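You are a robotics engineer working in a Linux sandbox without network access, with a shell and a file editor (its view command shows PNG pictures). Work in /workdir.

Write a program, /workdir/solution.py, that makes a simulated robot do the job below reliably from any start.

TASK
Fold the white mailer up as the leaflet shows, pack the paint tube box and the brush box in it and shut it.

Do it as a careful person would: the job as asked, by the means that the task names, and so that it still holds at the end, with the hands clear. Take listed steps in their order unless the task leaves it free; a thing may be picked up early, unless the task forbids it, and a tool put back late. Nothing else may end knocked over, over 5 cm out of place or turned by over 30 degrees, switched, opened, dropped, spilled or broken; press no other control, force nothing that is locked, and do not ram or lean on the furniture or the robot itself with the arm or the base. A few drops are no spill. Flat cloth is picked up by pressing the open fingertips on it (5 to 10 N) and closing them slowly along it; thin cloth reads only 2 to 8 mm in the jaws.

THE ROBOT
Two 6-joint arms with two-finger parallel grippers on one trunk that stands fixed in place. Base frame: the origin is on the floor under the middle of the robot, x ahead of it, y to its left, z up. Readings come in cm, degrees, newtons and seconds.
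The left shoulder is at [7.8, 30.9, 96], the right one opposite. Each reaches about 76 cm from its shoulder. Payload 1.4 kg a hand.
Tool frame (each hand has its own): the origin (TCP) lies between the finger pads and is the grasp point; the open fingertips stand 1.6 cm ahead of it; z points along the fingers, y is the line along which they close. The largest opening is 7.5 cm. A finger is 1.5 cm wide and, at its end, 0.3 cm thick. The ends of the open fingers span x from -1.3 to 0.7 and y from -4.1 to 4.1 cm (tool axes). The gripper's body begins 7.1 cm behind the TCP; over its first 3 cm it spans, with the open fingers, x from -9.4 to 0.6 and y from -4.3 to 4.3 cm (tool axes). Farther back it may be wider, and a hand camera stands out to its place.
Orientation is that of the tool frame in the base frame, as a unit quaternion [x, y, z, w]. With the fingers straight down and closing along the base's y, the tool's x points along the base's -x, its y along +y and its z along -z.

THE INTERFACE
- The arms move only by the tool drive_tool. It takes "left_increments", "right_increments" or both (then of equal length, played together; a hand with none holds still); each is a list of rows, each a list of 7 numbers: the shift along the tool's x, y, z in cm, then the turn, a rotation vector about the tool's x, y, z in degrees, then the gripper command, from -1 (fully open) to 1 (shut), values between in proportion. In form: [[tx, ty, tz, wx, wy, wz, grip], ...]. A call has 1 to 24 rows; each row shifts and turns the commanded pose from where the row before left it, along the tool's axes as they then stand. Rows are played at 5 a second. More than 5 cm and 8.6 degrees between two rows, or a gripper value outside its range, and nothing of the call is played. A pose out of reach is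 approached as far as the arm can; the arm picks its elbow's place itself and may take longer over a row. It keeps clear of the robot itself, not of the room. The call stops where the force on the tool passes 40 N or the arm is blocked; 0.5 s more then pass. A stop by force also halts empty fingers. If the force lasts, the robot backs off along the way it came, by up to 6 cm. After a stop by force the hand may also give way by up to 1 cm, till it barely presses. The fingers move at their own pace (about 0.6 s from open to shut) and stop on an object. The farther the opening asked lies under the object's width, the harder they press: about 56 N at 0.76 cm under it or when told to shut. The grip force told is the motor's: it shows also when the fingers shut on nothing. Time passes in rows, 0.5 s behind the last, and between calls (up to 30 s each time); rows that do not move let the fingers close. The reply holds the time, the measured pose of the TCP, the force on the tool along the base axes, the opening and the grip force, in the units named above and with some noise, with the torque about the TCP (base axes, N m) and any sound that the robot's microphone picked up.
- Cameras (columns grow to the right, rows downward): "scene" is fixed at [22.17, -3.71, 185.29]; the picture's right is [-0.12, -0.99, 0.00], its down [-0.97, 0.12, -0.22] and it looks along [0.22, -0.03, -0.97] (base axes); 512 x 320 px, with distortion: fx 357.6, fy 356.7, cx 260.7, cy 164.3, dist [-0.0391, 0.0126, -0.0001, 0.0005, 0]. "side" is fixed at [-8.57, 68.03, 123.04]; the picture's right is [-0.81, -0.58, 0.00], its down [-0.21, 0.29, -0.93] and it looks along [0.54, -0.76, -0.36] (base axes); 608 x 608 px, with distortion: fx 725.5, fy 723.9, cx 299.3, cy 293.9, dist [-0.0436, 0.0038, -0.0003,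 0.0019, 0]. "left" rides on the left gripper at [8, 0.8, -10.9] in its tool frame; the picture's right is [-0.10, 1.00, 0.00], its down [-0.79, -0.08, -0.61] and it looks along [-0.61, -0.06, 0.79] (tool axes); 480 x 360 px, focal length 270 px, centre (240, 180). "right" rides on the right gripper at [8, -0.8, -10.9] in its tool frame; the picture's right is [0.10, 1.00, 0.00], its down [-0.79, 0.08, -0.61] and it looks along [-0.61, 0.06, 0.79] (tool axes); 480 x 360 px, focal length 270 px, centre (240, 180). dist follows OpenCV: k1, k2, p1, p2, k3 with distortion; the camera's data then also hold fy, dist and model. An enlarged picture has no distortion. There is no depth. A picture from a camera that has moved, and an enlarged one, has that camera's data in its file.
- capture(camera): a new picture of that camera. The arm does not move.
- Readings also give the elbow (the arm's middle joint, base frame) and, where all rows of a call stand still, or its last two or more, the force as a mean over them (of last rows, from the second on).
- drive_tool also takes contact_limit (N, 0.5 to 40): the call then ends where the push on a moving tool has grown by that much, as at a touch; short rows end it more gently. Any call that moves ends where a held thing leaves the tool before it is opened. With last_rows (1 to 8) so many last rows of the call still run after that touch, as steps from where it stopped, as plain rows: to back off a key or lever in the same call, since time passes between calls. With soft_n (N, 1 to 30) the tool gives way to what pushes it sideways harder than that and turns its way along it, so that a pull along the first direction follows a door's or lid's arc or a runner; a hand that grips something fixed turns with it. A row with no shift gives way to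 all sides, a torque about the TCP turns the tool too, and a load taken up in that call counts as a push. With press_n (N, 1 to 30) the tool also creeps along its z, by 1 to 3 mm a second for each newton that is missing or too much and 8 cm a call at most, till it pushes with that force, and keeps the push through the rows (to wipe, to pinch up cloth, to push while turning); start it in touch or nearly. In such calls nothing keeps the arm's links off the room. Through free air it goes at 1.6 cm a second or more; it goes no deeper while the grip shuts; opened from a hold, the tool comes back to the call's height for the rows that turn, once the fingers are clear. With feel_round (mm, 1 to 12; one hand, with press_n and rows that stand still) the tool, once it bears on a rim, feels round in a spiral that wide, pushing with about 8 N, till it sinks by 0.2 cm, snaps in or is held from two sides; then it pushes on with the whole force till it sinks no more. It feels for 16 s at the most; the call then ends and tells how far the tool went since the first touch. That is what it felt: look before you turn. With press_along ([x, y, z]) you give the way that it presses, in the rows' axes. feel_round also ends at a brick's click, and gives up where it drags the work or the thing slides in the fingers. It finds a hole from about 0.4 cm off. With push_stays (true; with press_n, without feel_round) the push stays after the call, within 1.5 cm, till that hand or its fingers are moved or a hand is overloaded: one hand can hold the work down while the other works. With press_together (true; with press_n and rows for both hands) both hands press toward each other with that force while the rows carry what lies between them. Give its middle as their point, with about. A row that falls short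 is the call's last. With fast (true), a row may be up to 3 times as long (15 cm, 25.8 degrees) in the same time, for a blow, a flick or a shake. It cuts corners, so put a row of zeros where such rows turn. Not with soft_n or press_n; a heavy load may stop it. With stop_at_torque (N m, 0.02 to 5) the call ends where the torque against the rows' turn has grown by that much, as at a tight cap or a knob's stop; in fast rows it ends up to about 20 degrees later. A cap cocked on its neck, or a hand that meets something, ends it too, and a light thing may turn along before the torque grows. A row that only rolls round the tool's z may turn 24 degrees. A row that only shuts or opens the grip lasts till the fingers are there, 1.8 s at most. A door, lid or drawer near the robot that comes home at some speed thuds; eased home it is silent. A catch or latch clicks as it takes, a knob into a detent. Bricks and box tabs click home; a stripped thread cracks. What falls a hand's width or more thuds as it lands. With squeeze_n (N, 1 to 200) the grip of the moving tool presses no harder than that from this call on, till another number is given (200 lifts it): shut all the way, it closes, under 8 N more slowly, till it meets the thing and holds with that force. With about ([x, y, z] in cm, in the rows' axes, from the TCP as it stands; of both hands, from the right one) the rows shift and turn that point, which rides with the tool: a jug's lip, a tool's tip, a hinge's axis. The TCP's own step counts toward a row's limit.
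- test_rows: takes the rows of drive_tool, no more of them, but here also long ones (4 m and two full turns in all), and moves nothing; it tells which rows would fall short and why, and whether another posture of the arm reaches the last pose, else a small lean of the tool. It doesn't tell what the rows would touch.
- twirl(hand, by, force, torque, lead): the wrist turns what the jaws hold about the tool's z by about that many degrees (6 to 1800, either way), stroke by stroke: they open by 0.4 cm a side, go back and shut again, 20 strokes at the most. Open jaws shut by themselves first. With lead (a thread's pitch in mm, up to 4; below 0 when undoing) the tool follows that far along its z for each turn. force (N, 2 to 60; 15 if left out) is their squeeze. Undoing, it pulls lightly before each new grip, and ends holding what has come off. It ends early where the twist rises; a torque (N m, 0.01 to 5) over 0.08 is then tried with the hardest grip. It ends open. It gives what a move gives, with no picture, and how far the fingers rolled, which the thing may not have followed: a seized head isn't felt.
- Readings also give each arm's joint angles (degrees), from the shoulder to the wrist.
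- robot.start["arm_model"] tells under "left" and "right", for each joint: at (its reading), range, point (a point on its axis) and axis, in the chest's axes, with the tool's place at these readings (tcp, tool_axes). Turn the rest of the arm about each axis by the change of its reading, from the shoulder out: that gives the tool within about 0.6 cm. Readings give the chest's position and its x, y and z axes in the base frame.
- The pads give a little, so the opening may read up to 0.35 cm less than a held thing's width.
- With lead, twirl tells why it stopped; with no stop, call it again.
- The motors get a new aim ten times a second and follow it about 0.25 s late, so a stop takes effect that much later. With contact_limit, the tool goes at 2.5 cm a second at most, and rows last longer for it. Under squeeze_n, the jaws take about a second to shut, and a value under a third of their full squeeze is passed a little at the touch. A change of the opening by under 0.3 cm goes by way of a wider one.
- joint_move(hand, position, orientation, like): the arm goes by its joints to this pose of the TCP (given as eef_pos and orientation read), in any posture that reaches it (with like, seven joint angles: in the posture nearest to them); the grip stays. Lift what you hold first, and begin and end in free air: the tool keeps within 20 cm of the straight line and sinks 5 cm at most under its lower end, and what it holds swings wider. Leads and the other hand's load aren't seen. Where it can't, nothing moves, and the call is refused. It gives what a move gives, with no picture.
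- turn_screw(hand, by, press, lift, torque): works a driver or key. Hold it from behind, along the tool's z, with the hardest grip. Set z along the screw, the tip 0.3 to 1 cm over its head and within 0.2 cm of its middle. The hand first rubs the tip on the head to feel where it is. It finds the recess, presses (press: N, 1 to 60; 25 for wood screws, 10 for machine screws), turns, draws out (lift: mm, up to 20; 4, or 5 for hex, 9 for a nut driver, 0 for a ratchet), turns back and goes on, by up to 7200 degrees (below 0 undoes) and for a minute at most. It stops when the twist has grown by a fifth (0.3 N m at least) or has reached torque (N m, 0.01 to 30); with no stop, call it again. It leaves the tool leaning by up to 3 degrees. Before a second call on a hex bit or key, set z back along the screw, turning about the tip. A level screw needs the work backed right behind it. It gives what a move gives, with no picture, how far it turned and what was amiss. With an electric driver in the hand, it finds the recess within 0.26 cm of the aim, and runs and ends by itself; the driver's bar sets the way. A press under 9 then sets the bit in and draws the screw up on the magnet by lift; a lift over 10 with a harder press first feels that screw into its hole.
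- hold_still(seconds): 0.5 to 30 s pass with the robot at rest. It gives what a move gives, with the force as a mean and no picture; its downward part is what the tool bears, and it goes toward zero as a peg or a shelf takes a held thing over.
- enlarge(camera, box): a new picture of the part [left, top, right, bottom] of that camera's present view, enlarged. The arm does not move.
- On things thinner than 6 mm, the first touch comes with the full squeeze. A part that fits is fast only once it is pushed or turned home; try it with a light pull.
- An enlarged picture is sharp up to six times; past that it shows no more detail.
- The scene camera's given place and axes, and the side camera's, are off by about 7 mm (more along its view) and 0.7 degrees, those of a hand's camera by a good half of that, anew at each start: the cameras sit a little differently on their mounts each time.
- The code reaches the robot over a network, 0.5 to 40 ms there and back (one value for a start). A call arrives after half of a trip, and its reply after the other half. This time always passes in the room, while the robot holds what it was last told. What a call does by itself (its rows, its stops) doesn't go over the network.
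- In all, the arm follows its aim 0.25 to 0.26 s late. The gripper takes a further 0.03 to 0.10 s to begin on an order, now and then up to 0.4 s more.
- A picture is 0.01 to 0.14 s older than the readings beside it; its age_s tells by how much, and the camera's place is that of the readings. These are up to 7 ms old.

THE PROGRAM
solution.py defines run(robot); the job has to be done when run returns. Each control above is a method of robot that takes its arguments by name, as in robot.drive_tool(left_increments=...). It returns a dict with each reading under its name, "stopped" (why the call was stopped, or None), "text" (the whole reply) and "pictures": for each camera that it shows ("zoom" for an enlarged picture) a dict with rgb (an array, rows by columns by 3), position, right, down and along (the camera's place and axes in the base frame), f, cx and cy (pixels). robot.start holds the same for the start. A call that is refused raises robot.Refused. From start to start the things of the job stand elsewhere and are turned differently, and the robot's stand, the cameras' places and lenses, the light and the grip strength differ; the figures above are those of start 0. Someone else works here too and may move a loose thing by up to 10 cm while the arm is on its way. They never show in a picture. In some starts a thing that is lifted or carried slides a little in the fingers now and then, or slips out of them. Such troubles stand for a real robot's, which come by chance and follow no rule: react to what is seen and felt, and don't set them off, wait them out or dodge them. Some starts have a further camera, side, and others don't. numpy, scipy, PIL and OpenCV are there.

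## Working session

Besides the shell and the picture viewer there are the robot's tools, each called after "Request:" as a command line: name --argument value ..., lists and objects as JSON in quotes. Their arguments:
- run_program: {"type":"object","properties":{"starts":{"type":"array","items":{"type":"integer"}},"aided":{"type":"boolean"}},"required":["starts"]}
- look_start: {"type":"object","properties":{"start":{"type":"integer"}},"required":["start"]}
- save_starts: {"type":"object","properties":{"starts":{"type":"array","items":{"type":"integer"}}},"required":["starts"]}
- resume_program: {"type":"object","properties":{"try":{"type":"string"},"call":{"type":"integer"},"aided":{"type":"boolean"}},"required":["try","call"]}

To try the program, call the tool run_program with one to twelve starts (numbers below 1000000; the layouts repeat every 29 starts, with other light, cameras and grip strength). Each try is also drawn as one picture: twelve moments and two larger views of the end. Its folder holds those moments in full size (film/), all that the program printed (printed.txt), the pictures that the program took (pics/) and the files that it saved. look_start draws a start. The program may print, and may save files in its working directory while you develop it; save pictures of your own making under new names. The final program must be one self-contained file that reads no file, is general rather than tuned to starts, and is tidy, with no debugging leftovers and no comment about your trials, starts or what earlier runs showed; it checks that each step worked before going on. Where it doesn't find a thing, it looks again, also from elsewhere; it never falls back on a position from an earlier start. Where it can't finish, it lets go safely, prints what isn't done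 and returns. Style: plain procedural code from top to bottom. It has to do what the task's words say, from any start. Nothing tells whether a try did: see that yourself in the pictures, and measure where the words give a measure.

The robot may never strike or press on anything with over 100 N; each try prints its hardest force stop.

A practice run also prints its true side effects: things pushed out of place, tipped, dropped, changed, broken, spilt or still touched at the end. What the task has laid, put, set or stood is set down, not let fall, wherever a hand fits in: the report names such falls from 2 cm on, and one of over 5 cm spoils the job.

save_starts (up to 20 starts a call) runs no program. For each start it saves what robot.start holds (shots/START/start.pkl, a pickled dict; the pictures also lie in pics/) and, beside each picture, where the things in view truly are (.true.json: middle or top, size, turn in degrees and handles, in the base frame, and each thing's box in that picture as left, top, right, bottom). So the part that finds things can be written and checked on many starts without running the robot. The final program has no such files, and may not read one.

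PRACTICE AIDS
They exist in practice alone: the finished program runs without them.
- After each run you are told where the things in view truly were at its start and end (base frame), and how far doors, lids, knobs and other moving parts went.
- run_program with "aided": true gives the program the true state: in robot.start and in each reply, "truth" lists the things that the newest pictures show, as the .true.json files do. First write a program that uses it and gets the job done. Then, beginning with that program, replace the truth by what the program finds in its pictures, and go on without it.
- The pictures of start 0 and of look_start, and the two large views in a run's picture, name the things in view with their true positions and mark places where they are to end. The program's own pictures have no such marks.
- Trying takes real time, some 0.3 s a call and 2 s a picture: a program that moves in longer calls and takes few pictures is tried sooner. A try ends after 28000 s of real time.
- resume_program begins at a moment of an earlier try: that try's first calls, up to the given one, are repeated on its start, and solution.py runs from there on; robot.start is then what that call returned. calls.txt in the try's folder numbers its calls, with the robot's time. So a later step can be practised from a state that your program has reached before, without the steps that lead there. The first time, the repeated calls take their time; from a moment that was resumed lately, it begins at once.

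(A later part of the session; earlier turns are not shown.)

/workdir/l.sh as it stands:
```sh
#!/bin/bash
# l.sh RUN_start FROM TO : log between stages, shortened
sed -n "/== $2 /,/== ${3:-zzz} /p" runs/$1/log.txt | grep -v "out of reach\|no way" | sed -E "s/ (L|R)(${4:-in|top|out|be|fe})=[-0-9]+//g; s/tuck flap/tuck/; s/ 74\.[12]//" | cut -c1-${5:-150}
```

Request:
run_program --starts '[0,2,7,11,4,15]' --aided true

```text
start 0: the program ran to its end; ended at 600 s after 417 calls; force stops 0; side effects: none; picture: runs/058_start0/film.png
truly, at the start (base frame, cm): white mailer middle [41.1, -4.9, 74.1], turned -91.0 degrees; paint tube box middle [55.9, -25.3, 76.0], turned -133.0 degrees; white mailer inside top [41.5, -4.9, 74.3], turned -91.0 degrees; brush box middle [56.6, 11.4, 75.5], turned -61.0 degrees; white mailer right inner wall middle [40.9, -21.2, 74.1], turned to 0.0 degrees (shut 90.0, open 0.0); white mailer left inner wall middle [41.3, 11.4, 74.1], turned to -0.0 degrees (shut 90.0, open 0.0); white mailer left wall top middle [41.2, 8.7, 74.1], turned to -0.0 degrees (shut 90.0, open 0.0); white mailer right wall top middle [40.9, -18.5, 74.1], turned to -0.0 degrees (shut 90.0, open 0.0)
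truly, at the end (base frame, cm): white mailer middle [42.5, 5.8, 74.1], turned -82.0 degrees; paint tube box middle [40.6, 4.6, 76.3], turned -84.0 degrees; white mailer inside top [42.9, 5.9, 74.3], turned -82.0 degrees; brush box middle [43.6, 6.0, 75.8], turned -83.0 degrees; white mailer tuck flap middle [38.0, 5.2, 83.8], turned to 45.2 degrees (shut 90.0, open 0.0); white mailer lid middle [43.4, 5.9, 81.6], turned to 51.8 degrees (shut 90.0, open 0.0); white mailer right lid wing middle [43.3, -1.3, 80.2], turned to 93.1 degrees (shut 90.0, open 0.0); white mailer left lid wing middle [41.4, 12.8, 80.2], turned to 92.7 degrees (shut 90.0, open 0.0); white mailer right wall top middle [43.6, -2.1, 79.1], turned to 80.6 degrees (shut 90.0, open 0.0); white mailer left wall top middle [41.5, 13.8, 79.1], turned to 90.2 degrees (shut 90.0, open 0.0); white mailer front wall middle [38.2, 5.2, 76.6], turned to 91.6 degrees (shut 90.0, open 0.0); white mailer left back ear middle [43.9, 14.1, 76.4], turned to 89.3 degrees (shut 90.0, open 0.0); white mailer right inner wall middle [43.5, -1.8, 76.8], turned to 98.5 degrees (shut 90.0, open 0.0); white mailer left outer wall middle [41.4, 14.1, 76.6], turned to 89.4 degrees (shut 90.0, open 0.0); white mailer left inner wall middle [41.5, 13.4, 76.7], turned to 88.9 degrees (shut 90.0, open 0.0); white mailer right outer wall middle [43.6, -2.5, 76.6], turned to 89.5 degrees (shut 90.0, open 0.0)
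truly, parts that move: white mailer right inner wall turns from 90 (shut) to 0 (open) degrees: 0 at the start, 0 to 109.5 on the way, 98.5 at the end; white mailer left inner wall turns from 90 (shut) to 0 (open) degrees: -0 at the start, -0.1 to 112.6 on the way, 88.9 at the end; white mailer left wall top turns from 90 (shut) to 0 (open) degrees: -0 at the start, -0.1 to 94.6 on the way, 90.2 at the end; white mailer right wall top turns from 90 (shut) to 0 (open) degrees: -0 at the start, -0 to 95.3 on the way, 80.6 at the end; white mailer right front ear turns from 90 (shut) to 0 (open) degrees: -0 at the start, -3.1 to 172 on the way, 89.3 at the end; white mailer right outer wall turns from 90 (shut) to 0 (open) degrees: -0 at the start, -3.1 to 90.6 on the way, 89.5 at the end; white mailer front wall turns from 90 (shut) to 0 (open) degrees: 0 at the start, 0 to 143.9 on the way, 91.6 at the end; white mailer left front ear turns from 90 (shut) to 0 (open) degrees: -0 at the start, -16 to 172 on the way, 89.3 at the end
TEXT NOT SHUT
TEXT NOT SHUT
TEXT NOT SHUT

start 2: the program ran to its end; ended at 649 s after 455 calls; force stops 0; side effects: none; picture: runs/058_start2/film.png
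truly, at the start (base frame, cm): white mailer middle [48.6, 7.9, 74.1], turned -111.0 degrees; paint tube box middle [59.6, -8.8, 76.0], turned -159.0 degrees; white mailer inside top [48.9, 7.8, 74.3], turned -111.0 degrees; brush box middle [48.8, 35.7, 75.5], turned -42.0 degrees; white mailer left front ear middle [45.8, 19.5, 74.1], turned to -0.0 degrees (shut 90.0, open 0.0); white mailer front wall middle [42.2, 10.3, 74.1], turned to 0.0 degrees (shut 90.0, open 0.0); white mailer left outer wall middle [52.4, 18.0, 74.1], turned to -0.0 degrees (shut 90.0, open 0.0); white mailer left wall top middle [53.4, 20.6, 74.1], turned to -0.0 degrees (shut 90.0, open 0.0); white mailer left inner wall middle [54.3, 23.2, 74.1], turned to 0.0 degrees (shut 90.0, open 0.0); white mailer right front ear middle [38.8, 1.1, 74.1], turned to -0.0 degrees (shut 90.0, open 0.0); white mailer left back ear middle [58.3, 14.8, 74.1], turned to 0.0 degrees (shut 90.0, open 0.0); white mailer right outer wall middle [44.7, -2.2, 74.1], turned to -0.0 degrees (shut 90.0, open 0.0); white mailer back wall middle [55.0, 5.5, 74.1], turned to -0.0 degrees (shut 90.0, open 0.0); white mailer right wall top middle [43.8, -4.8, 74.1], turned to -0.0 degrees (shut 90.0, open 0.0); white mailer right inner wall middle [42.8, -7.3, 74.1], turned to -0.0 degrees (shut 90.0, open 0.0); white mailer right back ear middle [51.3, -3.6, 74.1], turned to 0.0 degrees (shut 90.0, open 0.0)
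truly, at the end (base frame, cm): white mailer middle [41.4, 5.5, 74.1], turned -78.0 degrees; paint tube box middle [39.8, 5.2, 76.3], turned -80.0 degrees; white mailer inside top [41.8, 5.6, 74.3], turned -78.0 degrees; brush box middle [43.0, 6.9, 75.8], turned -84.0 degrees; white mailer tuck flap middle [38.0, 4.7, 84.6], turned to 64.2 degrees (shut 90.0, open 0.0); white mailer lid middle [42.8, 5.7, 82.1], turned to 41.7 degrees (shut 90.0, open 0.0); white mailer right lid wing middle [43.0, -1.5, 81.0], turned to 92.9 degrees (shut 90.0, open 0.0); white mailer right wall top middle [43.1, -2.4, 79.1], turned to 78.8 degrees (shut 90.0, open 0.0); white mailer left lid wing middle [40.0, 12.4, 81.0], turned to 92.8 degrees (shut 90.0, open 0.0); white mailer front wall middle [36.0, 4.3, 76.3], turned to 62.0 degrees (shut 90.0, open 0.0); white mailer left wall top middle [39.8, 13.3, 79.1], turned to 80.7 degrees (shut 90.0, open 0.0); white mailer right front ear middle [39.4, -3.2, 77.0], turned to 89.3 degrees (shut 90.0, open 0.0); white mailer left back ear middle [42.2, 13.8, 76.4], turned to 89.3 degrees (shut 90.0, open 0.0); white mailer right inner wall middle [43.0, -2.0, 76.8], turned to 100.2 degrees (shut 90.0, open 0.0); white mailer right outer wall middle [43.2, -2.7, 76.6], turned to 89.5 degrees (shut 90.0, open 0.0); white mailer back wall middle [45.7, 6.4, 76.6], turned to 91.6 degrees (shut 90.0, open 0.0)
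truly, parts that move: white mailer left front ear turns from 90 (shut) to 0 (open) degrees: -0 at the start, -14.2 to 172 on the way, 89.6 at the end; white mailer front wall turns from 90 (shut) to 0 (open) degrees: 0 at the start, 0 to 143.3 on the way, 62 at the end; white mailer left outer wall turns from 90 (shut) to 0 (open) degrees: -0 at the start, -0 to 90.6 on the way, 89.5 at the end; white mailer left wall top turns from 90 (shut) to 0 (open) degrees: -0 at the start, -0.1 to 90.4 on the way, 80.7 at the end; white mailer left inner wall turns from 90 (shut) to 0 (open) degrees: 0 at the start, 0 to 114.3 on the way, 98.3 at the end; white mailer right front ear turns from 90 (shut) to 0 (open) degrees: -0 at the start, -0.8 to 172 on the way, 89.3 at the end; white mailer left back ear turns from 90 (shut) to 0 (open) degrees: 0 at the start, -1.2 to 172 on the way, 89.3 at the end; white mailer right outer wall turns from 90 (shut) to 0 (open) degrees: -0 at the start, -3.1 to 90.6 on the way, 89.5 at the end
TEXT SCOOP MISSED
TEXT EAR MISSED
TEXT EAR MISSED
TEXT NO CLICK 0.86
TEXT NOT SHUT
TEXT NOT SHUT
TEXT NOT SHUT

start 7: the program ran to its end; ended at 639 s after 442 calls; force stops 0; side effects: none; picture: runs/058_start7/film.png
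truly, at the start (base frame, cm): white mailer middle [28.4, 5.0, 74.1], turned -108.0 degrees; paint tube box middle [43.0, -14.7, 76.0], turned -134.0 degrees; white mailer inside top [28.8, 4.9, 74.3], turned -108.0 degrees; brush box middle [42.1, 26.5, 75.5], turned -48.0 degrees; white mailer left inner wall middle [33.5, 20.5, 74.1], turned to -0.0 degrees (shut 90.0, open 0.0); white mailer left wall top middle [32.7, 17.9, 74.1], turned to -0.0 degrees (shut 90.0, open 0.0); white mailer left outer wall middle [31.8, 15.2, 74.1], turned to -0.0 degrees (shut 90.0, open 0.0); white mailer left front ear middle [25.1, 16.4, 74.1], turned to -0.0 degrees (shut 90.0, open 0.0); white mailer left back ear middle [37.8, 12.2, 74.1], turned to 0.0 degrees (shut 90.0, open 0.0); white mailer left lid wing middle [44.1, 9.2, 74.1], turned to 0.0 degrees (shut 90.0, open 0.0); white mailer front wall middle [21.9, 7.1, 74.1], turned to 0.0 degrees (shut 90.0, open 0.0); white mailer back wall middle [34.9, 2.8, 74.1], turned to -0.0 degrees (shut 90.0, open 0.0); white mailer lid middle [41.3, 0.7, 74.1], turned to -0.0 degrees (shut 90.0, open 0.0); white mailer tuck flap middle [47.3, -1.3, 74.1], turned to -0.0 degrees (shut 90.0, open 0.0); white mailer right front ear middle [19.0, -2.3, 74.1], turned to -0.0 degrees (shut 90.0, open 0.0); white mailer right back ear middle [31.7, -6.5, 74.1], turned to 0.0 degrees (shut 90.0, open 0.0)
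truly, at the end (base frame, cm): white mailer middle [42.0, 5.9, 74.1], turned -83.0 degrees; paint tube box middle [39.0, 5.7, 76.3], turned -85.0 degrees; white mailer inside top [42.4, 6.0, 74.3], turned -83.0 degrees; brush box middle [42.6, 6.6, 75.8], turned -86.0 degrees; white mailer tuck flap middle [37.4, 5.3, 83.7], turned to 46.5 degrees (shut 90.0, open 0.0); white mailer lid middle [42.8, 6.0, 81.6], turned to 51.8 degrees (shut 90.0, open 0.0); white mailer right lid wing middle [42.7, -1.2, 80.2], turned to 91.7 degrees (shut 90.0, open 0.0); white mailer left lid wing middle [40.9, 13.0, 80.2], turned to 92.4 degrees (shut 90.0, open 0.0); white mailer right wall top middle [43.0, -2.0, 79.1], turned to 83.4 degrees (shut 90.0, open 0.0); white mailer left wall top middle [41.0, 13.9, 79.0], turned to 92.1 degrees (shut 90.0, open 0.0); white mailer front wall middle [37.7, 5.4, 76.6], turned to 91.6 degrees (shut 90.0, open 0.0); white mailer left back ear middle [43.4, 14.2, 76.4], turned to 89.3 degrees (shut 90.0, open 0.0); white mailer right front ear middle [40.5, -2.3, 76.4], turned to 89.3 degrees (shut 90.0, open 0.0); white mailer left outer wall middle [40.9, 14.2, 76.6], turned to 89.4 degrees (shut 90.0, open 0.0); white mailer right inner wall middle [42.9, -1.7, 76.8], turned to 95.7 degrees (shut 90.0, open 0.0); white mailer left inner wall middle [41.0, 13.5, 76.7], turned to 87.0 degrees (shut 90.0, open 0.0)
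truly, parts that move: white mailer left inner wall turns from 90 (shut) to 0 (open) degrees: -0 at the start, -0 to 110.8 on the way, 87 at the end; white mailer left wall top turns from 90 (shut) to 0 (open) degrees: -0 at the start, -1.6 to 95.1 on the way, 92.1 at the end; white mailer left outer wall turns from 90 (shut) to 0 (open) degrees: -0 at the start, -4.1 to 90.7 on the way, 89.4 at the end; white mailer left front ear turns from 90 (shut) to 0 (open) degrees: -0 at the start, -12 to 172 on the way, 89.3 at the end; white mailer left back ear turns from 90 (shut) to 0 (open) degrees: 0 at the start, -12.4 to 172 on the way, 89.3 at the end; white mailer left lid wing turns from 90 (shut) to 0 (open) degrees: 0 at the start, 0 to 172 on the way, 92.4 at the end; white mailer front wall turns from 90 (shut) to 0 (open) degrees: 0 at the start, -1.5 to 142.3 on the way, 91.6 at the end; white mailer back wall turns from 90 (shut) to 0 (open) degrees: -0 at the start, -0 to 142.1 on the way, 91.6 at the end
42 TEXT ['stopped in row 8 (left hand): the held thing left the tool; the commanded pose i
TEXT EAR MISSED
220 TEXT ['stopped in row 6 (left hand): the held thing left the tool; the commanded pose 
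TEXT NO CLICK 0.87
TEXT NOT SHUT
TEXT NOT SHUT
TEXT NOT SHUT

start 11: the program ran to its end; ended at 600 s after 418 calls; force stops 0; side effects: none; picture: runs/058_start11/film.png
truly, at the start (base frame, cm): white mailer middle [40.1, 12.0, 74.1], turned -112.0 degrees; paint tube box middle [55.3, -7.1, 76.0], turned -143.0 degrees; white mailer inside top [40.5, 11.9, 74.3], turned -112.0 degrees; brush box middle [61.0, 30.0, 75.5], turned -63.0 degrees; white mailer left front ear middle [37.5, 23.6, 74.1], turned to -0.0 degrees (shut 90.0, open 0.0); white mailer left inner wall middle [46.2, 27.1, 74.1], turned to -0.0 degrees (shut 90.0, open 0.0); white mailer left wall top middle [45.1, 24.6, 74.1], turned to -0.0 degrees (shut 90.0, open 0.0); white mailer right inner wall middle [34.0, -3.1, 74.1], turned to 0.0 degrees (shut 90.0, open 0.0); white mailer left outer wall middle [44.1, 22.0, 74.1], turned to -0.0 degrees (shut 90.0, open 0.0); white mailer front wall middle [33.8, 14.6, 74.1], turned to 0.0 degrees (shut 90.0, open 0.0)
truly, at the end (base frame, cm): white mailer middle [42.2, 6.0, 74.1], turned -84.0 degrees; paint tube box middle [40.5, 4.9, 76.3], turned -84.0 degrees; white mailer inside top [42.6, 6.0, 74.3], turned -84.0 degrees; brush box middle [42.8, 6.3, 75.8], turned -85.0 degrees; white mailer tuck flap middle [37.7, 5.4, 83.6], turned to 50.1 degrees (shut 90.0, open 0.0); white mailer lid middle [43.1, 6.1, 81.6], turned to 51.7 degrees (shut 90.0, open 0.0); white mailer right lid wing middle [42.8, -1.1, 80.2], turned to 94.6 degrees (shut 90.0, open 0.0); white mailer left lid wing middle [41.3, 13.0, 80.2], turned to 94.2 degrees (shut 90.0, open 0.0); white mailer right wall top middle [43.1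, -2.0, 79.1], turned to 82.6 degrees (shut 90.0, open 0.0); white mailer left wall top middle [41.3, 13.9, 79.1], turned to 79.3 degrees (shut 90.0, open 0.0); white mailer front wall middle [37.9, 5.5, 76.6], turned to 91.6 degrees (shut 90.0, open 0.0); white mailer left back ear middle [43.8, 14.2, 76.4], turned to 89.4 degrees (shut 90.0, open 0.0); white mailer left outer wall middle [41.3, 14.3, 76.6], turned to 89.5 degrees (shut 90.0, open 0.0); white mailer right front ear middle [40.7, -2.3, 76.4], turned to 89.3 degrees (shut 90.0, open 0.0); white mailer right inner wall middle [43.1, -1.6, 76.8], turned to 96.5 degrees (shut 90.0, open 0.0); white mailer left inner wall middle [41.4, 13.6, 76.8], turned to 99.7 degrees (shut 90.0, open 0.0)
truly, parts that move: white mailer left front ear turns from 90 (shut) to 0 (open) degrees: -0 at the start, -0.9 to 172 on the way, 89.4 at the end; white mailer left inner wall turns from 90 (shut) to 0 (open) degrees: -0 at the start, -0 to 110.4 on the way, 99.7 at the end; white mailer left wall top turns from 90 (shut) to 0 (open) degrees: -0 at the start, -1.6 to 92.7 on the way, 79.3 at the end; white mailer right inner wall turns from 90 (shut) to 0 (open) degrees: 0 at the start, -0.1 to 113.4 on the way, 96.5 at the end; white mailer left outer wall turns from 90 (shut) to 0 (open) degrees: -0 at the start, -3.3 to 90.7 on the way, 89.5 at the end; white mailer front wall turns from 90 (shut) to 0 (open) degrees: 0 at the start, -0.7 to 142 on the way, 91.6 at the end; white mailer right front ear turns from 90 (shut) to 0 (open) degrees: -0 at the start, -11.4 to 172.1 on the way, 89.3 at the end; white mailer right wall top turns from 90 (shut) to 0 (open) degrees: -0 at the start, -0.1 to 91.8 on the way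, 82.6 at the end
TEXT NO CLICK 0.93
TEXT NOT SHUT
TEXT NOT SHUT
TEXT NOT SHUT

start 4: the program ran to its end; ended at 201 s after 132 calls; force stops 0; side effects: mailer lid is still touched; mailer flap is still touched; picture: runs/058_start4/film.png
truly, at the start (base frame, cm): white mailer middle [32.0, 8.4, 74.1], turned -80.0 degrees; paint tube box middle [50.8, -8.7, 76.0], turned -134.0 degrees; white mailer inside top [32.4, 8.5, 74.3], turned -80.0 degrees; brush box middle [40.5, 28.4, 75.5], turned -17.0 degrees; white mailer left wall top middle [29.6, 21.8, 74.1], turned to -0.0 degrees (shut 90.0, open 0.0); white mailer left inner wall middle [29.1, 24.5, 74.1], turned to -0.0 degrees (shut 90.0, open 0.0); white mailer left outer wall middle [30.1, 19.1, 74.1], turned to -0.0 degrees (shut 90.0, open 0.0); white mailer left back ear middle [36.8, 19.3, 74.1], turned to 0.0 degrees (shut 90.0, open 0.0); white mailer left front ear middle [23.7, 17.0, 74.1], turned to -0.0 degrees (shut 90.0, open 0.0); white mailer left lid wing middle [43.8, 19.6, 74.1], turned to 0.0 degrees (shut 90.0, open 0.0); white mailer back wall middle [38.7, 9.6, 74.1], turned to -0.0 degrees (shut 90.0, open 0.0); white mailer front wall middle [25.2, 7.3, 74.1], turned to 0.0 degrees (shut 90.0, open 0.0); white mailer lid middle [45.3, 10.8, 74.1], turned to -0.0 degrees (shut 90.0, open 0.0); white mailer tuck flap middle [51.5, 11.9, 74.1], turned to -0.0 degrees (shut 90.0, open 0.0); white mailer right back ear middle [40.3, -0.1, 74.1], turned to 0.0 degrees (shut 90.0, open 0.0); white mailer right outer wall middle [33.8, -2.2, 74.1], turned to -0.0 degrees (shut 90.0, open 0.0)
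truly, at the end (base frame, cm): white mailer middle [16.9, -6.9, 75.3], turned -114.0 degrees; paint tube box middle [49.9, -36.0, 76.0], turned -180.0 degrees; white mailer inside top [17.2, -7.1, 75.4], turned -114.0 degrees; brush box middle [50.2, 42.2, 75.5], turned 0.0 degrees; white mailer lid middle [26.1, -10.6, 79.3], turned to 82.4 degrees (shut 90.0, open 0.0); white mailer tuck flap middle [27.2, -10.2, 85.5], turned to 0.5 degrees (shut 90.0, open 0.0); white mailer left outer wall middle [21.3, 2.8, 74.2], turned to 7.2 degrees (shut 90.0, open 0.0); white mailer left wall top middle [22.4, 5.3, 74.4], turned to 27.0 degrees (shut 90.0, open 0.0); white mailer right lid wing middle [22.4, -18.6, 80.5], turned to 1.2 degrees (shut 90.0, open 0.0); white mailer left inner wall middle [23.3, 7.0, 76.3], turned to 20.6 degrees (shut 90.0, open 0.0); white mailer left back ear middle [27.0, -0.8, 74.2], turned to 7.1 degrees (shut 90.0, open 0.0); white mailer back wall middle [23.1, -9.8, 75.2], turned to 0.4 degrees (shut 90.0, open 0.0); white mailer left lid wing middle [29.7, -2.5, 78.2], turned to 0.7 degrees (shut 90.0, open 0.0); white mailer left front ear middle [14.8, 4.6, 73.7], turned to -14.7 degrees (shut 90.0, open 0.0); white mailer right back ear middle [18.9, -18.6, 76.5], turned to 1.2 degrees (shut 90.0, open 0.0); white mailer front wall middle [10.7, -4.1, 75.4], turned to 1.4 degrees (shut 90.0, open 0.0)
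truly, parts that move: white mailer left wall top turns from 90 (shut) to 0 (open) degrees: -0 at the start, -0 to 52.9 on the way, 27 at the end; white mailer left inner wall turns from 90 (shut) to 0 (open) degrees: -0 at the start, -0 to 48.2 on the way, 20.6 at the end; white mailer left outer wall turns from 90 (shut) to 0 (open) degrees: -0 at the start, -101.3 to 7.2 on the way, 7.2 at the end; white mailer left back ear turns from 90 (shut) to 0 (open) degrees: 0 at the start, 0 to 7.1 on the way, 7.1 at the end; white mailer left front ear turns from 90 (shut) to 0 (open) degrees: -0 at the start, -98.8 to 2.1 on the way, -14.7 at the end; white mailer left lid wing turns from 90 (shut) to 0 (open) degrees: 0 at the start, 0 to 0.8 on the way, 0.7 at the end; white mailer back wall turns from 90 (shut) to 0 (open) degrees: -0 at the start, -19.2 to 48.6 on the way, 0.4 at the end; white mailer front wall turns from 90 (shut) to 0 (open) degrees: 0 at the start, -1.9 to 6.6 on the way, 1.4 at the end
TEXT SLID -0.8250909497631653 0.25
TEXT FRONT MISSED
MARGIN left 0.15767576698846142 [ 25.   27.5 174.  -71.   51.4 -84.6]
MARGIN left 0.368472860212421 [ 59.8  33.2 164.  -76.3  79.6 -61.9]
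105 TEXT ["left hand out of reach, approached as far as the arm can: row 1 (row 1: the arm
MARGIN left 0.9798476278356532 [ 61.7  38.5 165.1 -82.9  81.2 -60.8]
108 TEXT ["left hand out of reach, approached as far as the arm can: row 1 (row 1: the arm
FAILED fear RuntimeError('out of reach')

start 15: the program ran to its end; ended at 617 s after 436 calls; force stops 0; side effects: none; picture: runs/058_start15/film.png
truly, at the start (base frame, cm): white mailer middle [49.0, 3.8, 74.1], turned -89.0 degrees; paint tube box middle [65.3, -13.3, 76.0], turned -121.0 degrees; white mailer inside top [49.4, 3.8, 74.3], turned -89.0 degrees; brush box middle [56.9, 25.9, 75.5], turned -45.0 degrees; white mailer right front ear middle [42.5, -6.1, 74.1], turned to -0.0 degrees (shut 90.0, open 0.0); white mailer right inner wall middle [49.2, -12.5, 74.1], turned to 0.0 degrees (shut 90.0, open 0.0); white mailer right wall top middle [49.2, -9.8, 74.1], turned to -0.0 degrees (shut 90.0, open 0.0); white mailer right outer wall middle [49.2, -7.0, 74.1], turned to -0.0 degrees (shut 90.0, open 0.0); white mailer front wall middle [42.2, 3.7, 74.1], turned to 0.0 degrees (shut 90.0, open 0.0); white mailer right back ear middle [55.8, -6.0, 74.1], turned to 0.0 degrees (shut 90.0, open 0.0); white mailer left front ear middle [42.2, 13.5, 74.1], turned to -0.0 degrees (shut 90.0, open 0.0); white mailer back wall middle [55.9, 3.9, 74.1], turned to -0.0 degrees (shut 90.0, open 0.0); white mailer left outer wall middle [48.9, 14.6, 74.1], turned to -0.0 degrees (shut 90.0, open 0.0); white mailer right lid wing middle [62.7, -5.0, 74.1], turned to 0.0 degrees (shut 90.0, open 0.0); white mailer left wall top middle [48.9, 17.4, 74.1], turned to -0.0 degrees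 (shut 90.0, open 0.0); white mailer lid middle [62.6, 3.9, 74.1], turned to -0.0 degrees (shut 90.0, open 0.0)
truly, at the end (base frame, cm): white mailer middle [44.0, 5.7, 74.1], turned -85.0 degrees; paint tube box middle [42.2, 4.6, 76.3], turned -86.0 degrees; white mailer inside top [44.4, 5.8, 74.3], turned -85.0 degrees; brush box middle [46.1, 7.1, 74.9], turned -85.0 degrees; white mailer tuck flap middle [39.5, 5.3, 83.7], turned to 47.1 degrees (shut 90.0, open 0.0); white mailer lid middle [44.9, 5.8, 81.6], turned to 51.8 degrees (shut 90.0, open 0.0); white mailer right lid wing middle [44.5, -1.4, 80.2], turned to 93.6 degrees (shut 90.0, open 0.0); white mailer right wall top middle [44.8, -2.3, 79.1], turned to 80.9 degrees (shut 90.0, open 0.0); white mailer left lid wing middle [43.2, 12.8, 80.2], turned to 92.8 degrees (shut 90.0, open 0.0); white mailer left wall top middle [43.3, 13.7, 79.1], turned to 86.2 degrees (shut 90.0, open 0.0); white mailer front wall middle [39.7, 5.3, 76.6], turned to 91.6 degrees (shut 90.0, open 0.0); white mailer left back ear middle [45.8, 13.9, 76.4], turned to 89.3 degrees (shut 90.0, open 0.0); white mailer right front ear middle [42.3, -2.5, 76.4], turned to 89.3 degrees (shut 90.0, open 0.0); white mailer right inner wall middle [44.8, -1.9, 76.8], turned to 98.1 degrees (shut 90.0, open 0.0); white mailer left outer wall middle [43.3, 14.0, 76.6], turned to 89.4 degrees (shut 90.0, open 0.0); white mailer left inner wall middle [43.3, 13.3, 76.7], turned to 92.9 degrees (shut 90.0, open 0.0)
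truly, parts that move: white mailer right front ear turns from 90 (shut) to 0 (open) degrees: -0 at the start, -12.2 to 172 on the way, 89.3 at the end; white mailer right inner wall turns from 90 (shut) to 0 (open) degrees: 0 at the start, -0.1 to 113.6 on the way, 98.1 at the end; white mailer right wall top turns from 90 (shut) to 0 (open) degrees: -0 at the start, -0.1 to 92.5 on the way, 80.9 at the end; white mailer right outer wall turns from 90 (shut) to 0 (open) degrees: -0 at the start, -0 to 90.6 on the way, 89.5 at the end; white mailer front wall turns from 90 (shut) to 0 (open) degrees: 0 at the start, 0 to 142.4 on the way, 91.6 at the end; white mailer right back ear turns from 90 (shut) to 0 (open) degrees: 0 at the start, -1.1 to 172 on the way, 89.3 at the end; white mailer left front ear turns from 90 (shut) to 0 (open) degrees: -0 at the start, -1 to 172 on the way, 89.3 at the end; white mailer back wall turns from 90 (shut) to 0 (open) degrees: -0 at the start, -0.2 to 141 on the way, 91.6 at the end
TEXT NO CLICK 0.84
TEXT EAR MISSED
MARGIN left -2.0170853992945013 [ 0.5 70.3 51.5 74.8 51.8 71.6]
330 TEXT ['left hand out of reach, approached as far as the arm can: row 14 (row 14: joint
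TEXT NOT SHUT
TEXT NOT SHUT
TEXT NOT SHUT
```

```bash
cd /workdir; for s in 0 2 11; do echo "=== $s"; ./l.sh 058_start$s tuck | sed 's/ [LR]wing=[0-9]*//g; s/back=9[12] //' | head -40; done
```

```text
=== 0
== tuck at call 307, t=443
309 knee r tip [ 0.5  3.2 12.5] err [ 0.3 -0.2  0.3] F [2 1 3] g 3.94
310 knee front=84 lid=21 tuck=79 @40.0 6.6 y-7 t0
315 knee front=84 lid=22 tuck=80 @40.0 6.6 y-7 t0
319 fork [ 0.4 -0.5  0.7] r tip [-1.6  3.1 10.4] err [-0.3 -0.3 -0.3] F [-1 -1  3] g 3.66
320 closing front=84 lid=43 tuck=81 @40.0 6.6 y-7 t0
323 fork [ 0.3 -2.1  2.6] r tip [-3.   2.1  7.7] err [-0.8 -1.2 -1.5] F [-1 -1  1] g 3.36
324 closing front=84 lid=68 tuck=71 @40.1 6.2 y-6 t0
327 fork [-0.1 -2.5  3.1] r tip [-3.4  2.2  6.6] err [-0.5 -1.2 -1.2] F [-1 -2  3] g 3.37
328 closing front=84 lid=75 tuck=71 @40.3 6.1 y-5 t0
331 fork [-0.7 -2.5  3. ] r tip [-3.4  2.5  5.6] err [-0.  -0.9 -0.7] F [-2 -2  3] g 3.38
332 closing front=92 lid=81 tuck=74 @40.9 6.2 y-3 t0
334 handed front=92 lid=86 tuck=48 @40.8 6.2 y-3 t0
336 handed front=92 lid=86 tuck=47 @40.8 6.2 y-3 t0
337 closed l tip [5.  4.6 4.2] err [ 0.2 -0.   0. ] F [ 0  0 -1] g 0.0
337 closed r tip [-4.3  3.   5.6] err [0.3 0.1 0.5] F [1 1 9] g 4.79
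340 closed front=92 lid=86 tuck=44 @40.8 6.2 y-3 t0
347 shut front=92 lid=51 tuck=45 @40.7 6.1 y-3 t0
TEXT NOT SHUT
352 fork [-0.2 -1.5  2. ] r tip [-3.7  2.   7.2] err [-1.1 -1.4 -1.9] F [ 0  0 -1] g 3.61
353 closing front=92 lid=75 tuck=52 @40.6 6.2 y-2 t0
356 fork [-0.3 -2.4  3.2] r tip [-3.5  1.6  7. ] err [-1.1 -1.7 -1.9] F [-1  0  0] g 3.34
357 closing front=92 lid=78 tuck=55 @40.7 6.2 y-2 t0
360 fork [-0.5 -2.4  3.1] r tip [-3.6  1.7  5.9] err [-0.7 -1.7 -1.9] F [-1  0  0] g 3.34
361 closing front=92 lid=84 tuck=58 @40.9 6.1 y-2 t0
364 fork [-0.4 -2.4  3.2] r tip [-3.7  2.3  5.3] err [-0.4 -1.1 -0.9] F [-2 -1  1] g 3.36
365 closing front=92 lid=84 tuck=61 @41.7 5.9 y2 t0
367 handed front=92 lid=86 tuck=48 @41.7 5.9 y3 t0
369 handed front=92 lid=86 tuck=47 @41.7 5.9 y3 t0
370 closed l tip [5.  4.6 4.2] err [0.1 0.  0. ] F [0 0 0] g 0.0
370 closed r tip [-4.3  3.   5.5] err [0.4 0.1 0.5] F [0 0 7] g 4.79
373 closed front=92 lid=86 tuck=44 @41.7 5.9 y3 t0
380 shut front=92 lid=52 tuck=45 @41.6 5.9 y3 t0
TEXT NOT SHUT
385 fork [-0.1 -1.4  2.1] r tip [-3.6  2.1  7.4] err [-0.9 -1.3 -1.6] F [0 0 0] g 3.56
386 closing front=92 lid=74 tuck=52 @41.6 5.9 y3 t0
389 fork [-0.2 -2.3  3.3] r tip [-3.5  1.8  7.1] err [-1.  -1.6 -1.8] F [0 1 0] g 3.28
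390 closing front=92 lid=78 tuck=54 @41.6 5.8 y3 t0
393 fork [-0.5 -2.3  3.2] r tip [-3.6  1.7  6.1] err [-0.7 -1.6 -1.8] F [-1  0  1] g 3.28
394 closing front=92 lid=81 tuck=57 @42.3 5.7 y6 t0
=== 2
== tuck at call 349, t=496
351 knee r tip [ 0.4  3.1 12.4] err [ 0.2 -0.3  0.2] F [2 1 3] g 3.95
352 knee front=72 lid=16 tuck=88 @41.6 6.8 y-8 t0
357 knee front=72 lid=16 tuck=89 @41.6 6.8 y-8 t0
359 fork [0. 0. 0.] r tip [-1.6  3.  10.7] err [-0.3 -0.4 -0. ] F [ 0 -1  4] g 3.68
360 closing front=72 lid=34 tuck=103 @41.4 6.8 y-8 t0
363 fork [ 0.4 -1.5  1.9] r tip [-2.8  2.4  8. ] err [-0.6 -1.  -1.3] F [-1  1  1] g 3.3
364 closing front=72 lid=64 tuck=90 @42.1 6.6 y-7 t0
367 fork [-0.2 -2.6  3. ] r tip [-2.9  2.6  7.4] err [-0.  -0.8 -0.5] F [-2 -2  5] g 3.3
368 closing front=72 lid=66 tuck=101 @42.3 6.6 y-6 t0
371 fork [-0.8 -2.1  2.1] r tip [-3.   3.   6.8] err [ 0.3 -0.4  0.6] F [-1 -3  6] g 3.31
372 closing front=72 lid=67 tuck=114 @42.4 6.7 y-6 t0
374 handed front=72 lid=67 tuck=90 @42.4 6.7 y-6 t0
376 handed front=70 lid=67 tuck=83 @42.4 6.7 y-6 t0
377 closed l tip [5.  4.5 4.3] err [ 0.1 -0.1  0.1] F [-1  0  0] g 0.02
377 closed r tip [-3.2  3.4  6.8] err [1.4 0.6 1.7] F [ 0 -2 12] g 4.85
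380 closed front=70 lid=67 tuck=82 @42.4 6.7 y-6 t0
387 shut front=69 lid=39 tuck=64 @41.2 6.4 y-2 t0
TEXT NOT SHUT
392 fork [ 0.4 -1.4  2. ] r tip [-2.7  2.2  8.9] err [-1.  -1.2 -1.4] F [-1  1  0] g 3.56
393 closing front=69 lid=60 tuck=71 @41.4 6.4 y-1 t0
396 fork [ 0.6 -2.3  3.2] r tip [-3.1  2.3  8. ] err [-0.8 -1.  -1.2] F [-3 -1  2] g 3.3
397 closing front=69 lid=66 tuck=75 @42.0 6.2 y1 t0
398 fork [ 0.6 -2.3  3.2] r tip [-3.   2.5  7.4] err [ 0.  -0.8 -0.4] F [-1 -1  4] g 3.33
399 closing front=69 lid=67 tuck=93 @42.3 6.2 y2 t0
402 fork [-0.5 -2.1  2.5] r tip [-2.9  3.   6.8] err [ 0.5 -0.4  0.6] F [-2 -3  7] g 3.27
403 closing front=69 lid=68 tuck=111 @42.4 6.3 y2 t0
405 handed front=69 lid=68 tuck=90 @42.3 6.3 y2 t0
407 handed front=67 lid=68 tuck=79 @42.3 6.3 y2 t0
408 closed l tip [5.2 4.6 4.3] err [ 0.3 -0.   0.2] F [1 0 0] g 0.02
408 closed r tip [-3.3  3.2  6.7] err [1.4 0.3 1.7] F [-1 -4 12] g 4.84
411 closed front=66 lid=68 tuck=77 @42.3 6.3 y2 t0
418 shut front=66 lid=40 tuck=64 @41.1 5.8 y5 t0
TEXT NOT SHUT
423 fork [ 0.5 -1.3  2.1] r tip [-3.   2.3  8.8] err [-1.2 -1.  -1.4] F [-1 -1  0] g 3.56
424 closing front=66 lid=60 tuck=70 @41.2 5.8 y5 t0
427 fork [ 0.2 -2.2  3.3] r tip [-3.   2.2  8. ] err [-0.7 -1.2 -1.2] F [-1  0  0] g 3.29
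428 closing front=66 lid=66 tuck=78 @42.0 5.6 y9 t0
431 fork [-0.4 -2.3  3.3] r tip [-3.1  2.5  7.2] err [-0.1 -0.9 -0.5] F [-2 -2  2] g 3.25
432 closing front=66 lid=69 tuck=95 @42.1 5.7 y9 t0
=== 11
== tuck at call 309, t=445
311 knee r tip [ 0.5  3.5 12.2] err [0.3 0.1 0.1] F [ 0 -1  2] g 3.91
312 knee front=82 lid=21 tuck=78 @40.2 7.0 y-7 t0
317 knee front=82 lid=21 tuck=80 @40.2 6.8 y-7 t0
320 fork [ 0.1 -0.2  0.3] r tip [-1.4  3.3 10.5] err [-0.1 -0.  -0.3] F [1 2 3] g 3.65
321 closing front=82 lid=41 tuck=82 @40.2 6.8 y-7 t0
324 fork [ 0.2 -1.8  2.3] r tip [-3.1  2.3  7.7] err [-0.9 -1.1 -1.6] F [-2 -1  1] g 3.33
325 closing front=82 lid=67 tuck=72 @40.3 6.4 y-5 t0
328 fork [-0.  -2.5  3.1] r tip [-3.4  2.6  6.7] err [-0.5 -0.8 -1.2] F [-2  0  1] g 3.33
329 closing front=83 lid=74 tuck=71 @40.6 6.4 y-5 t0
332 fork [-0.4 -2.5  3.1] r tip [-3.4  2.8  5.8] err [-0.  -0.5 -0.5] F [-2 -2  3] g 3.4
333 closing front=90 lid=79 tuck=75 @41.1 6.4 y-4 t0
335 handed front=90 lid=85 tuck=48 @41.1 6.3 y-3 t0
337 handed front=90 lid=85 tuck=46 @40.9 6.4 y-3 t0
338 closed l tip [5.  4.7 4.3] err [0.1 0.1 0.1] F [1 0 0] g 0.01
338 closed r tip [-4.2  3.1  5.4] err [0.4 0.3 0.4] F [0 1 8] g 4.87
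341 closed front=90 lid=85 tuck=42 @40.9 6.4 y-3 t0
348 shut front=90 lid=51 tuck=50 @40.8 6.4 y-2 t0
TEXT NOT SHUT
353 fork [-0.3 -1.5  2. ] r tip [-3.5  2.4  7.4] err [-0.9 -1.  -1.8] F [0 0 1] g 3.56
354 closing front=90 lid=73 tuck=54 @40.8 6.3 y-2 t0
357 fork [-0.5 -2.4  3.1] r tip [-3.4  2.   7.1] err [-1.  -1.3 -1.9] F [0 0 0] g 3.26
358 closing front=90 lid=77 tuck=58 @40.8 6.3 y-1 t0
361 fork [-0.5 -2.4  3.1] r tip [-3.5  2.3  6.4] err [-0.6 -1.1 -1.4] F [-1 -1  1] g 3.26
362 closing front=90 lid=82 tuck=62 @40.9 6.3 y-1 t0
365 fork [-0.6 -2.4  3.1] r tip [-3.6  2.7  5.4] err [-0.3 -0.7 -0.9] F [-2  0  2] g 3.28
366 closing front=92 lid=83 tuck=69 @41.6 6.3 y1 t0
368 handed front=92 lid=85 tuck=50 @41.6 6.2 y2 t0
370 handed front=92 lid=85 tuck=50 @41.6 6.2 y2 t0
371 closed l tip [5.1 4.7 4.2] err [0.3 0.1 0. ] F [1 0 0] g 0.01
371 closed r tip [-4.   3.   5.4] err [0.7 0.2 0.3] F [0 1 8] g 4.79
374 closed front=92 lid=86 tuck=46 @41.6 6.2 y2 t0
381 shut front=92 lid=52 tuck=48 @41.5 6.2 y2 t0
TEXT NOT SHUT
386 fork [-0.2 -1.4  2. ] r tip [-3.6  2.5  7.5] err [-0.9 -0.9 -1.5] F [0 0 0] g 3.59
387 closing front=92 lid=73 tuck=55 @41.4 6.2 y3 t0
390 fork [-0.4 -2.3  3.2] r tip [-3.2  2.4  7.3] err [-0.8 -1.  -1.6] F [0 1 1] g 3.35
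391 closing front=92 lid=76 tuck=60 @41.5 6.1 y3 t0
394 fork [-0.6 -2.3  3.2] r tip [-3.4  2.5  6.7] err [-0.4 -0.9 -1.1] F [-1 -2  0] g 3.28
395 closing front=92 lid=80 tuck=62 @41.7 6.1 y3 t0
```

```bash
cd /workdir && for s in 7 15; do echo "=== $s"; ./l.sh 058_start$s tuck | sed 's/ [LR]wing=[0-9]*//g; s/back=9[12] //' | head -17; done; ./l.sh 058_start4 park over none | head -30
```

```text
=== 7
== tuck at call 332, t=480
334 knee r tip [ 0.1  3.4 12.4] err [-0.2  0.1  0.2] F [3 1 3] g 3.93
335 knee front=84 lid=22 tuck=76 @39.6 6.7 y-8 t0
340 knee front=84 lid=23 tuck=76 @39.6 6.7 y-8 t0
344 fork [ 1.2 -0.9  1.1] r tip [-1.9  3.1 10.2] err [-0.7 -0.3 -0.5] F [-1  0  2] g 3.65
345 closing front=84 lid=46 tuck=75 @39.6 6.7 y-8 t0
348 fork [ 1.6 -2.3  2.9] r tip [-2.8  2.4  8.2] err [-0.5 -1.  -1.1] F [-3  0  3] g 3.37
349 closing front=84 lid=63 tuck=77 @40.1 6.4 y-4 t0
352 fork [ 0.8 -2.5  3. ] r tip [-3.3  2.3  6.9] err [-0.4 -1.  -0.9] F [-3 -1  4] g 3.33
353 closing front=84 lid=72 tuck=77 @40.3 6.4 y-4 t0
356 fork [ 0.7 -2.5  3.1] r tip [-3.5  2.5  5.8] err [-0.2 -0.8 -0.4] F [-3 -1  4] g 3.36
357 closing front=91 lid=78 tuck=78 @40.5 6.4 y-4 t0
359 handed front=91 lid=85 tuck=49 @40.5 6.4 y-3 t0
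361 handed front=91 lid=85 tuck=48 @40.5 6.4 y-3 t0
362 closed l tip [5.1 4.6 4.1] err [ 0.2  0.  -0.1] F [2 0 0] g 0.0
362 closed r tip [-4.8  3.1  5.4] err [-0.1  0.3  0.4] F [0 0 7] g 4.76
365 closed front=91 lid=86 tuck=43 @40.4 6.4 y-3 t0
=== 15
== tuck at call 325, t=462
327 knee r tip [ 0.6  3.2 12.5] err [ 0.4 -0.2  0.3] F [2 0 3] g 3.9
328 knee front=83 lid=19 tuck=80 @41.4 6.7 y-9 t0
MARGIN left -2.0170853992945013 [ 0.5 70.3 51.5 74.8 51.8 71.6]
334 knee front=83 lid=19 tuck=81 @41.4 6.7 y-9 t0
338 fork [ 0.7 -0.4  0.5] r tip [-1.7  2.9 10.4] err [-0.4 -0.4 -0.4] F [-2 -1  4] g 3.64
339 closing front=83 lid=43 tuck=81 @41.4 6.7 y-8 t0
342 fork [ 0.4 -1.9  2.4] r tip [-3.   2.   7.5] err [-0.8 -1.3 -1.8] F [-1  0  2] g 3.35
343 closing front=83 lid=71 tuck=70 @41.7 6.3 y-6 t0
346 fork [-0.1 -2.6  3.1] r tip [-3.3  2.4  6.7] err [-0.4 -1.  -1.1] F [-2  0  1] g 3.35
347 closing front=84 lid=76 tuck=69 @42.2 6.2 y-5 t0
350 fork [-0.4 -2.6  3. ] r tip [-3.5  2.7  5.7] err [-0.1 -0.7 -0.6] F [-2  0  2] g 3.38
351 closing front=92 lid=82 tuck=72 @42.3 6.2 y-5 t0
353 handed front=92 lid=86 tuck=48 @42.3 6.2 y-5 t0
355 handed front=92 lid=86 tuck=47 @42.3 6.2 y-5 t0
356 closed l tip [5.  4.5 4.2] err [ 0.1 -0.1  0. ] F [-1  0  0] g 0.0
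356 closed r tip [-4.3  3.3  5.6] err [0.3 0.5 0.5] F [1 0 9] g 4.78
== park at call 31, t=40
scoop side -1 {'right': -3, 'left': -3}
35 flat  @32.0 8.4 y10 t0
38 down l tip [ 1.4 18.   0.3] err [-0.3  0.2  0.1] F [-2  0  2] g 3.02
38 down r tip [  1.8 -17.8   0.4] err [0.1 0.  0.2] F [-1  0  2] g 3.03
39 in l tip [ 1.4 17.5  0.4] err [-0.2  0.3  0.1] F [-1  4  2] g 3.06
39 in r tip [  1.5 -16.7   0.5] err [-0.1  0.6  0.2] F [-1 -3  1] g 3.08
42 scooped r tip [  2.4 -14.2   1.2] err [0.3 0.3 0.6] F [ 0 -1  2] g 0.22
46 held Rin=22 Rtop=15 @31.0 8.5 y10 t1
== scoop at call 46, t=58
52 down front=4 Lfe=-45 Lout=-56 Rfe=5 Rin=33 Rout=11 Rtop=21 @30.7 -3.8 78.8 y0 t24
== crease at call 56, t=76
60 free back=12 Lfe=-52 Lin=20 Lout=-42 Ltop=14 @31.3 -8.1 75.9 y-2 t8
64 gripped r tip [ 6.8 -2.5 11.8] err [ 2.4 -1.   0.4] F [ 3 -4  2] g 0.29
72 gripped back=4 Lfe=-52 Lin=36 Lout=-84 Ltop=52 lid=93 @34.4 -3.7 79.9 y3 t3
== lid_up at call 72, t=98
79 fold r tip [-5.7 -4.   4.8] err [-1.  -0.8 -1.5] F [-2  0  7] g 0.28
81 fold back=6 lid=128 Rin=13 Rout=3 Rtop=7 @23.4 -4.0 74.8 y1 t6
89 regrip back=8 Lfe=-36 Lin=23 Lout=-24 Ltop=30 lid=71 @35.3 -6.5 75.3 y-17 t5
== zfold at call 91, t=151
94 entered back=6 Lfe=-41 Lin=29 Lout=-83 Ltop=39 lid=55 @31.8 -7.1 80.6 y-18 t3
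95 front l tip [-5.5  6.8  1.8] err [ 1.1  3.8 -0.5] F [ 0 10  6] g 2.72
95 front r tip [ 6.  -3.4 10.4] err [ 1.2 -1.9 -0.8] F [ 4 -9  4] g 0.25
TEXT SLID -0.8250909497631653 0.25
TEXT FRONT MISSED
101 regrip Lfe=-39 Lin=23 Lout=-32 Ltop=30 lid=75 @29.7 -5.1 75.4 y-19 t6
MARGIN left 0.15767576698846142 [ 25.   27.5 174.  -71.   51.4 -84.6]
MARGIN left 0.368472860212421 [ 59.8  33.2 164.  -76.3  79.6 -61.9]
107 entered Lfe=-40 Lin=21 Lout=-37 Ltop=27 lid=54 @27.0 -3.8 81.0 y-21 t11
MARGIN left 0.9798476278356532 [ 61.7  38.5 165.1 -82.9  81.2 -60.8]
```

```bash
cd /workdir && ls runs/058_start4/pics | grep png | sed -n 18,30p | tr '\n' ' '; ls runs/058_start4/film; grep -v '^#' runs/058_start4/trace.txt | sed -n '/^42 /,/^57 /p' | cut -c1-150; grep -v '^#' runs/057_start4/trace.txt | sed -n '/^42 /,/^57 /p' | cut -c1-150; for s in 0 2 7 11 15; do grep -A1 " packed " runs/058_start$s/log.txt | tail -1; done
```

```text
041_zoom.png 052_left.png 053_right.png 054_zoom.png 060_left.png 061_right.png 062_zoom.png 069_left.png 070_right.png 071_zoom.png 084_left.png 085_right.png 086_zoom.png 00_0s.png
01_17s.png
02_29s.png
03_43s.png
04_57s.png
05_70s.png
06_91s.png
07_103s.png
08_141s.png
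09_160s.png
10_179s.png
11_201s.png
42 l [ 1.5 17.5  0.3] e[-0.1  0.2  0.1] F[-1  3  3] g3.08 r [  2.4 -14.2   1.2] e[0.3 0.3 0.6] F[ 0 -1  2] g0.22
43 l [ 1.5 14.6  8.4] e[-0.1 -0.1  0.2] F[-1  0 -1] g3.04 r [  2.4 -14.2   1.2] e[0.3 0.3 0.6] F[0 0 2] g0.22
47 l [ 1.  25.   8.4] e[-0.1 -0.2  0.2] F[0 1 0] g3.04 r [  2.9 -14.4   1.6] e[-0.5  0.   0.2] F[1 0 0] g0.22
48 l [ 1.  25.   8.5] e[-0.  -0.2  0.2] F[ 0  0 -1] g3.04 r [  4.8 -14.2   1.9] e[0.3 0.3 0.7] F[-1 -1  2] g0.20
49 l [-3.2  9.7  6.1] e[-1.4  2.7 -1.9] F[0 5 0] g4.07 r [  3.8 -15.3   0.9] e[ 0.4 -0.9 -0.2] F[ 1 -4  1] g0.21
53 l [-3.1  8.9  0.8] e[-1.3  2.9 -0. ] F[-5 17 24] g3.97 r [  3.3 -14.    0.8] e[ 0.6 -1.3 -0.4] F[ 0 -8  4] g0.21
54 l [-3.4  9.1  0.3] e[-1.6  3.1  0.1] F[-5 14 33] g3.98 r [  3.3 -14.    0.7] e[ 0.6 -1.3 -0.4] F[ 2 -7  2] g0.21
55 l [-3.4  9.1  0.3] e[-1.6  3.1  0.1] F[-6 14 35] g3.98 r [  3.3 -14.4   1.5] e[-0.1  0.1 -0.1] F[ 0  0 -2] g3.01
56 l [-3.3  8.9  0.3] e[-1.5  2.9  0.1] F[-5 13 33] g3.98 r [  3.4 -20.7   7.9] e[ 0.  -0.2  0.2] F[ 0  0 -2] g3.01
57 l [-3.3  8.9  0.3] e[-1.5  2.9  0.1] F[-5 12 31] g3.98 r [ 18.8 -10.8   9.6] e[-0.3 -0.1  0.3] F[-2  0  0] g5.01
42 l [ 1.6 17.2  0.3] e[-0.1 -0.1  0.1] F[-1  2  2] g3.07 r [  2.2 -14.1   1. ] e[0.1 0.3 0.5] F[0 1 3] g0.25
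43 l [ 1.5 14.5  8.5] e[-0.1 -0.2  0.2] F[ 0  0 -1] g3.04 r [  2.2 -14.1   1. ] e[0.1 0.3 0.5] F[-1  0  2] g0.24
47 l [ 0.9 24.8  8.5] e[-0.1 -0.3  0.2] F[-1  0 -1] g3.04 r [  3.1 -13.8   1.4] e[-0.4  0.1  0.2] F[0 1 1] g0.24
48 l [ 1.  24.8  8.5] e[-0.1 -0.3  0.3] F[ 0  0 -1] g3.04 r [  4.8 -13.5   1.7] e[0.3 0.3 0.6] F[-1 -1  3] g0.24
49 l [-1.8  6.8  7.9] e[-0.  -0.2 -0.1] F[0 0 0] g4.02 r [  3.  -13.7   1.1] e[-0.5  0.1  0.1] F[ 0 -1  2] g0.24
53 l [-1.9  6.   0.9] e[-0.1  0.   0.1] F[-1  0  1] g4.02 r [  3.  -13.8   1.1] e[-0.5  0.1  0. ] F[0 1 0] g0.19
54 l [-2.   6.1  0.6] e[-0.2  0.1  0.3] F[-1  2 16] g4.04 r [  2.9 -13.9   0.9] e[-0.7  0.1 -0.1] F[ 1 -2  1] g0.23
55 l [-2.   6.1  0.6] e[-0.2  0.1  0.3] F[-1  2 16] g4.04 r [  3.5 -13.6   1.7] e[-0.   0.2  0.2] F[ 0  0 -2] g2.99
56 l [-2.   6.1  0.6] e[-0.2  0.1  0.3] F[-1  3 16] g4.04 r [  3.5 -19.9   7.7] e[-0.  -0.1  0.2] F[-1  1 -1] g2.99
57 l [-2.   6.1  0.6] e[-0.2  0.1  0.3] F[-1  2 15] g4.04 r [ 18.7 -10.6   9.5] e[-0.4  0.1  0.2] F[-1  0  1] g5.02
[('paint tube box', array([-1.7, -1. ,  2.3]), 90), ('brush box', array([1.4, 0.1, 1.8]), 90)]
[('paint tube box', array([-1.2, -0. ,  2.3]), 90), ('brush box', array([1.5, 1.2, 1.8]), 90)]
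[('paint tube box', array([-2.1,  0. ,  2.3]), 90), ('brush box', array([1.1, 0.6, 1.8]), 90)]
[('paint tube box', array([-1.5, -0.9,  2.3]), 90), ('brush box', array([1.1, 0.1, 1.8]), 90)]
[('paint tube box', array([-1.6, -1. ,  2.3]), 90), ('brush box', array([2.4, 1.1, 0.9]), 0)]
```

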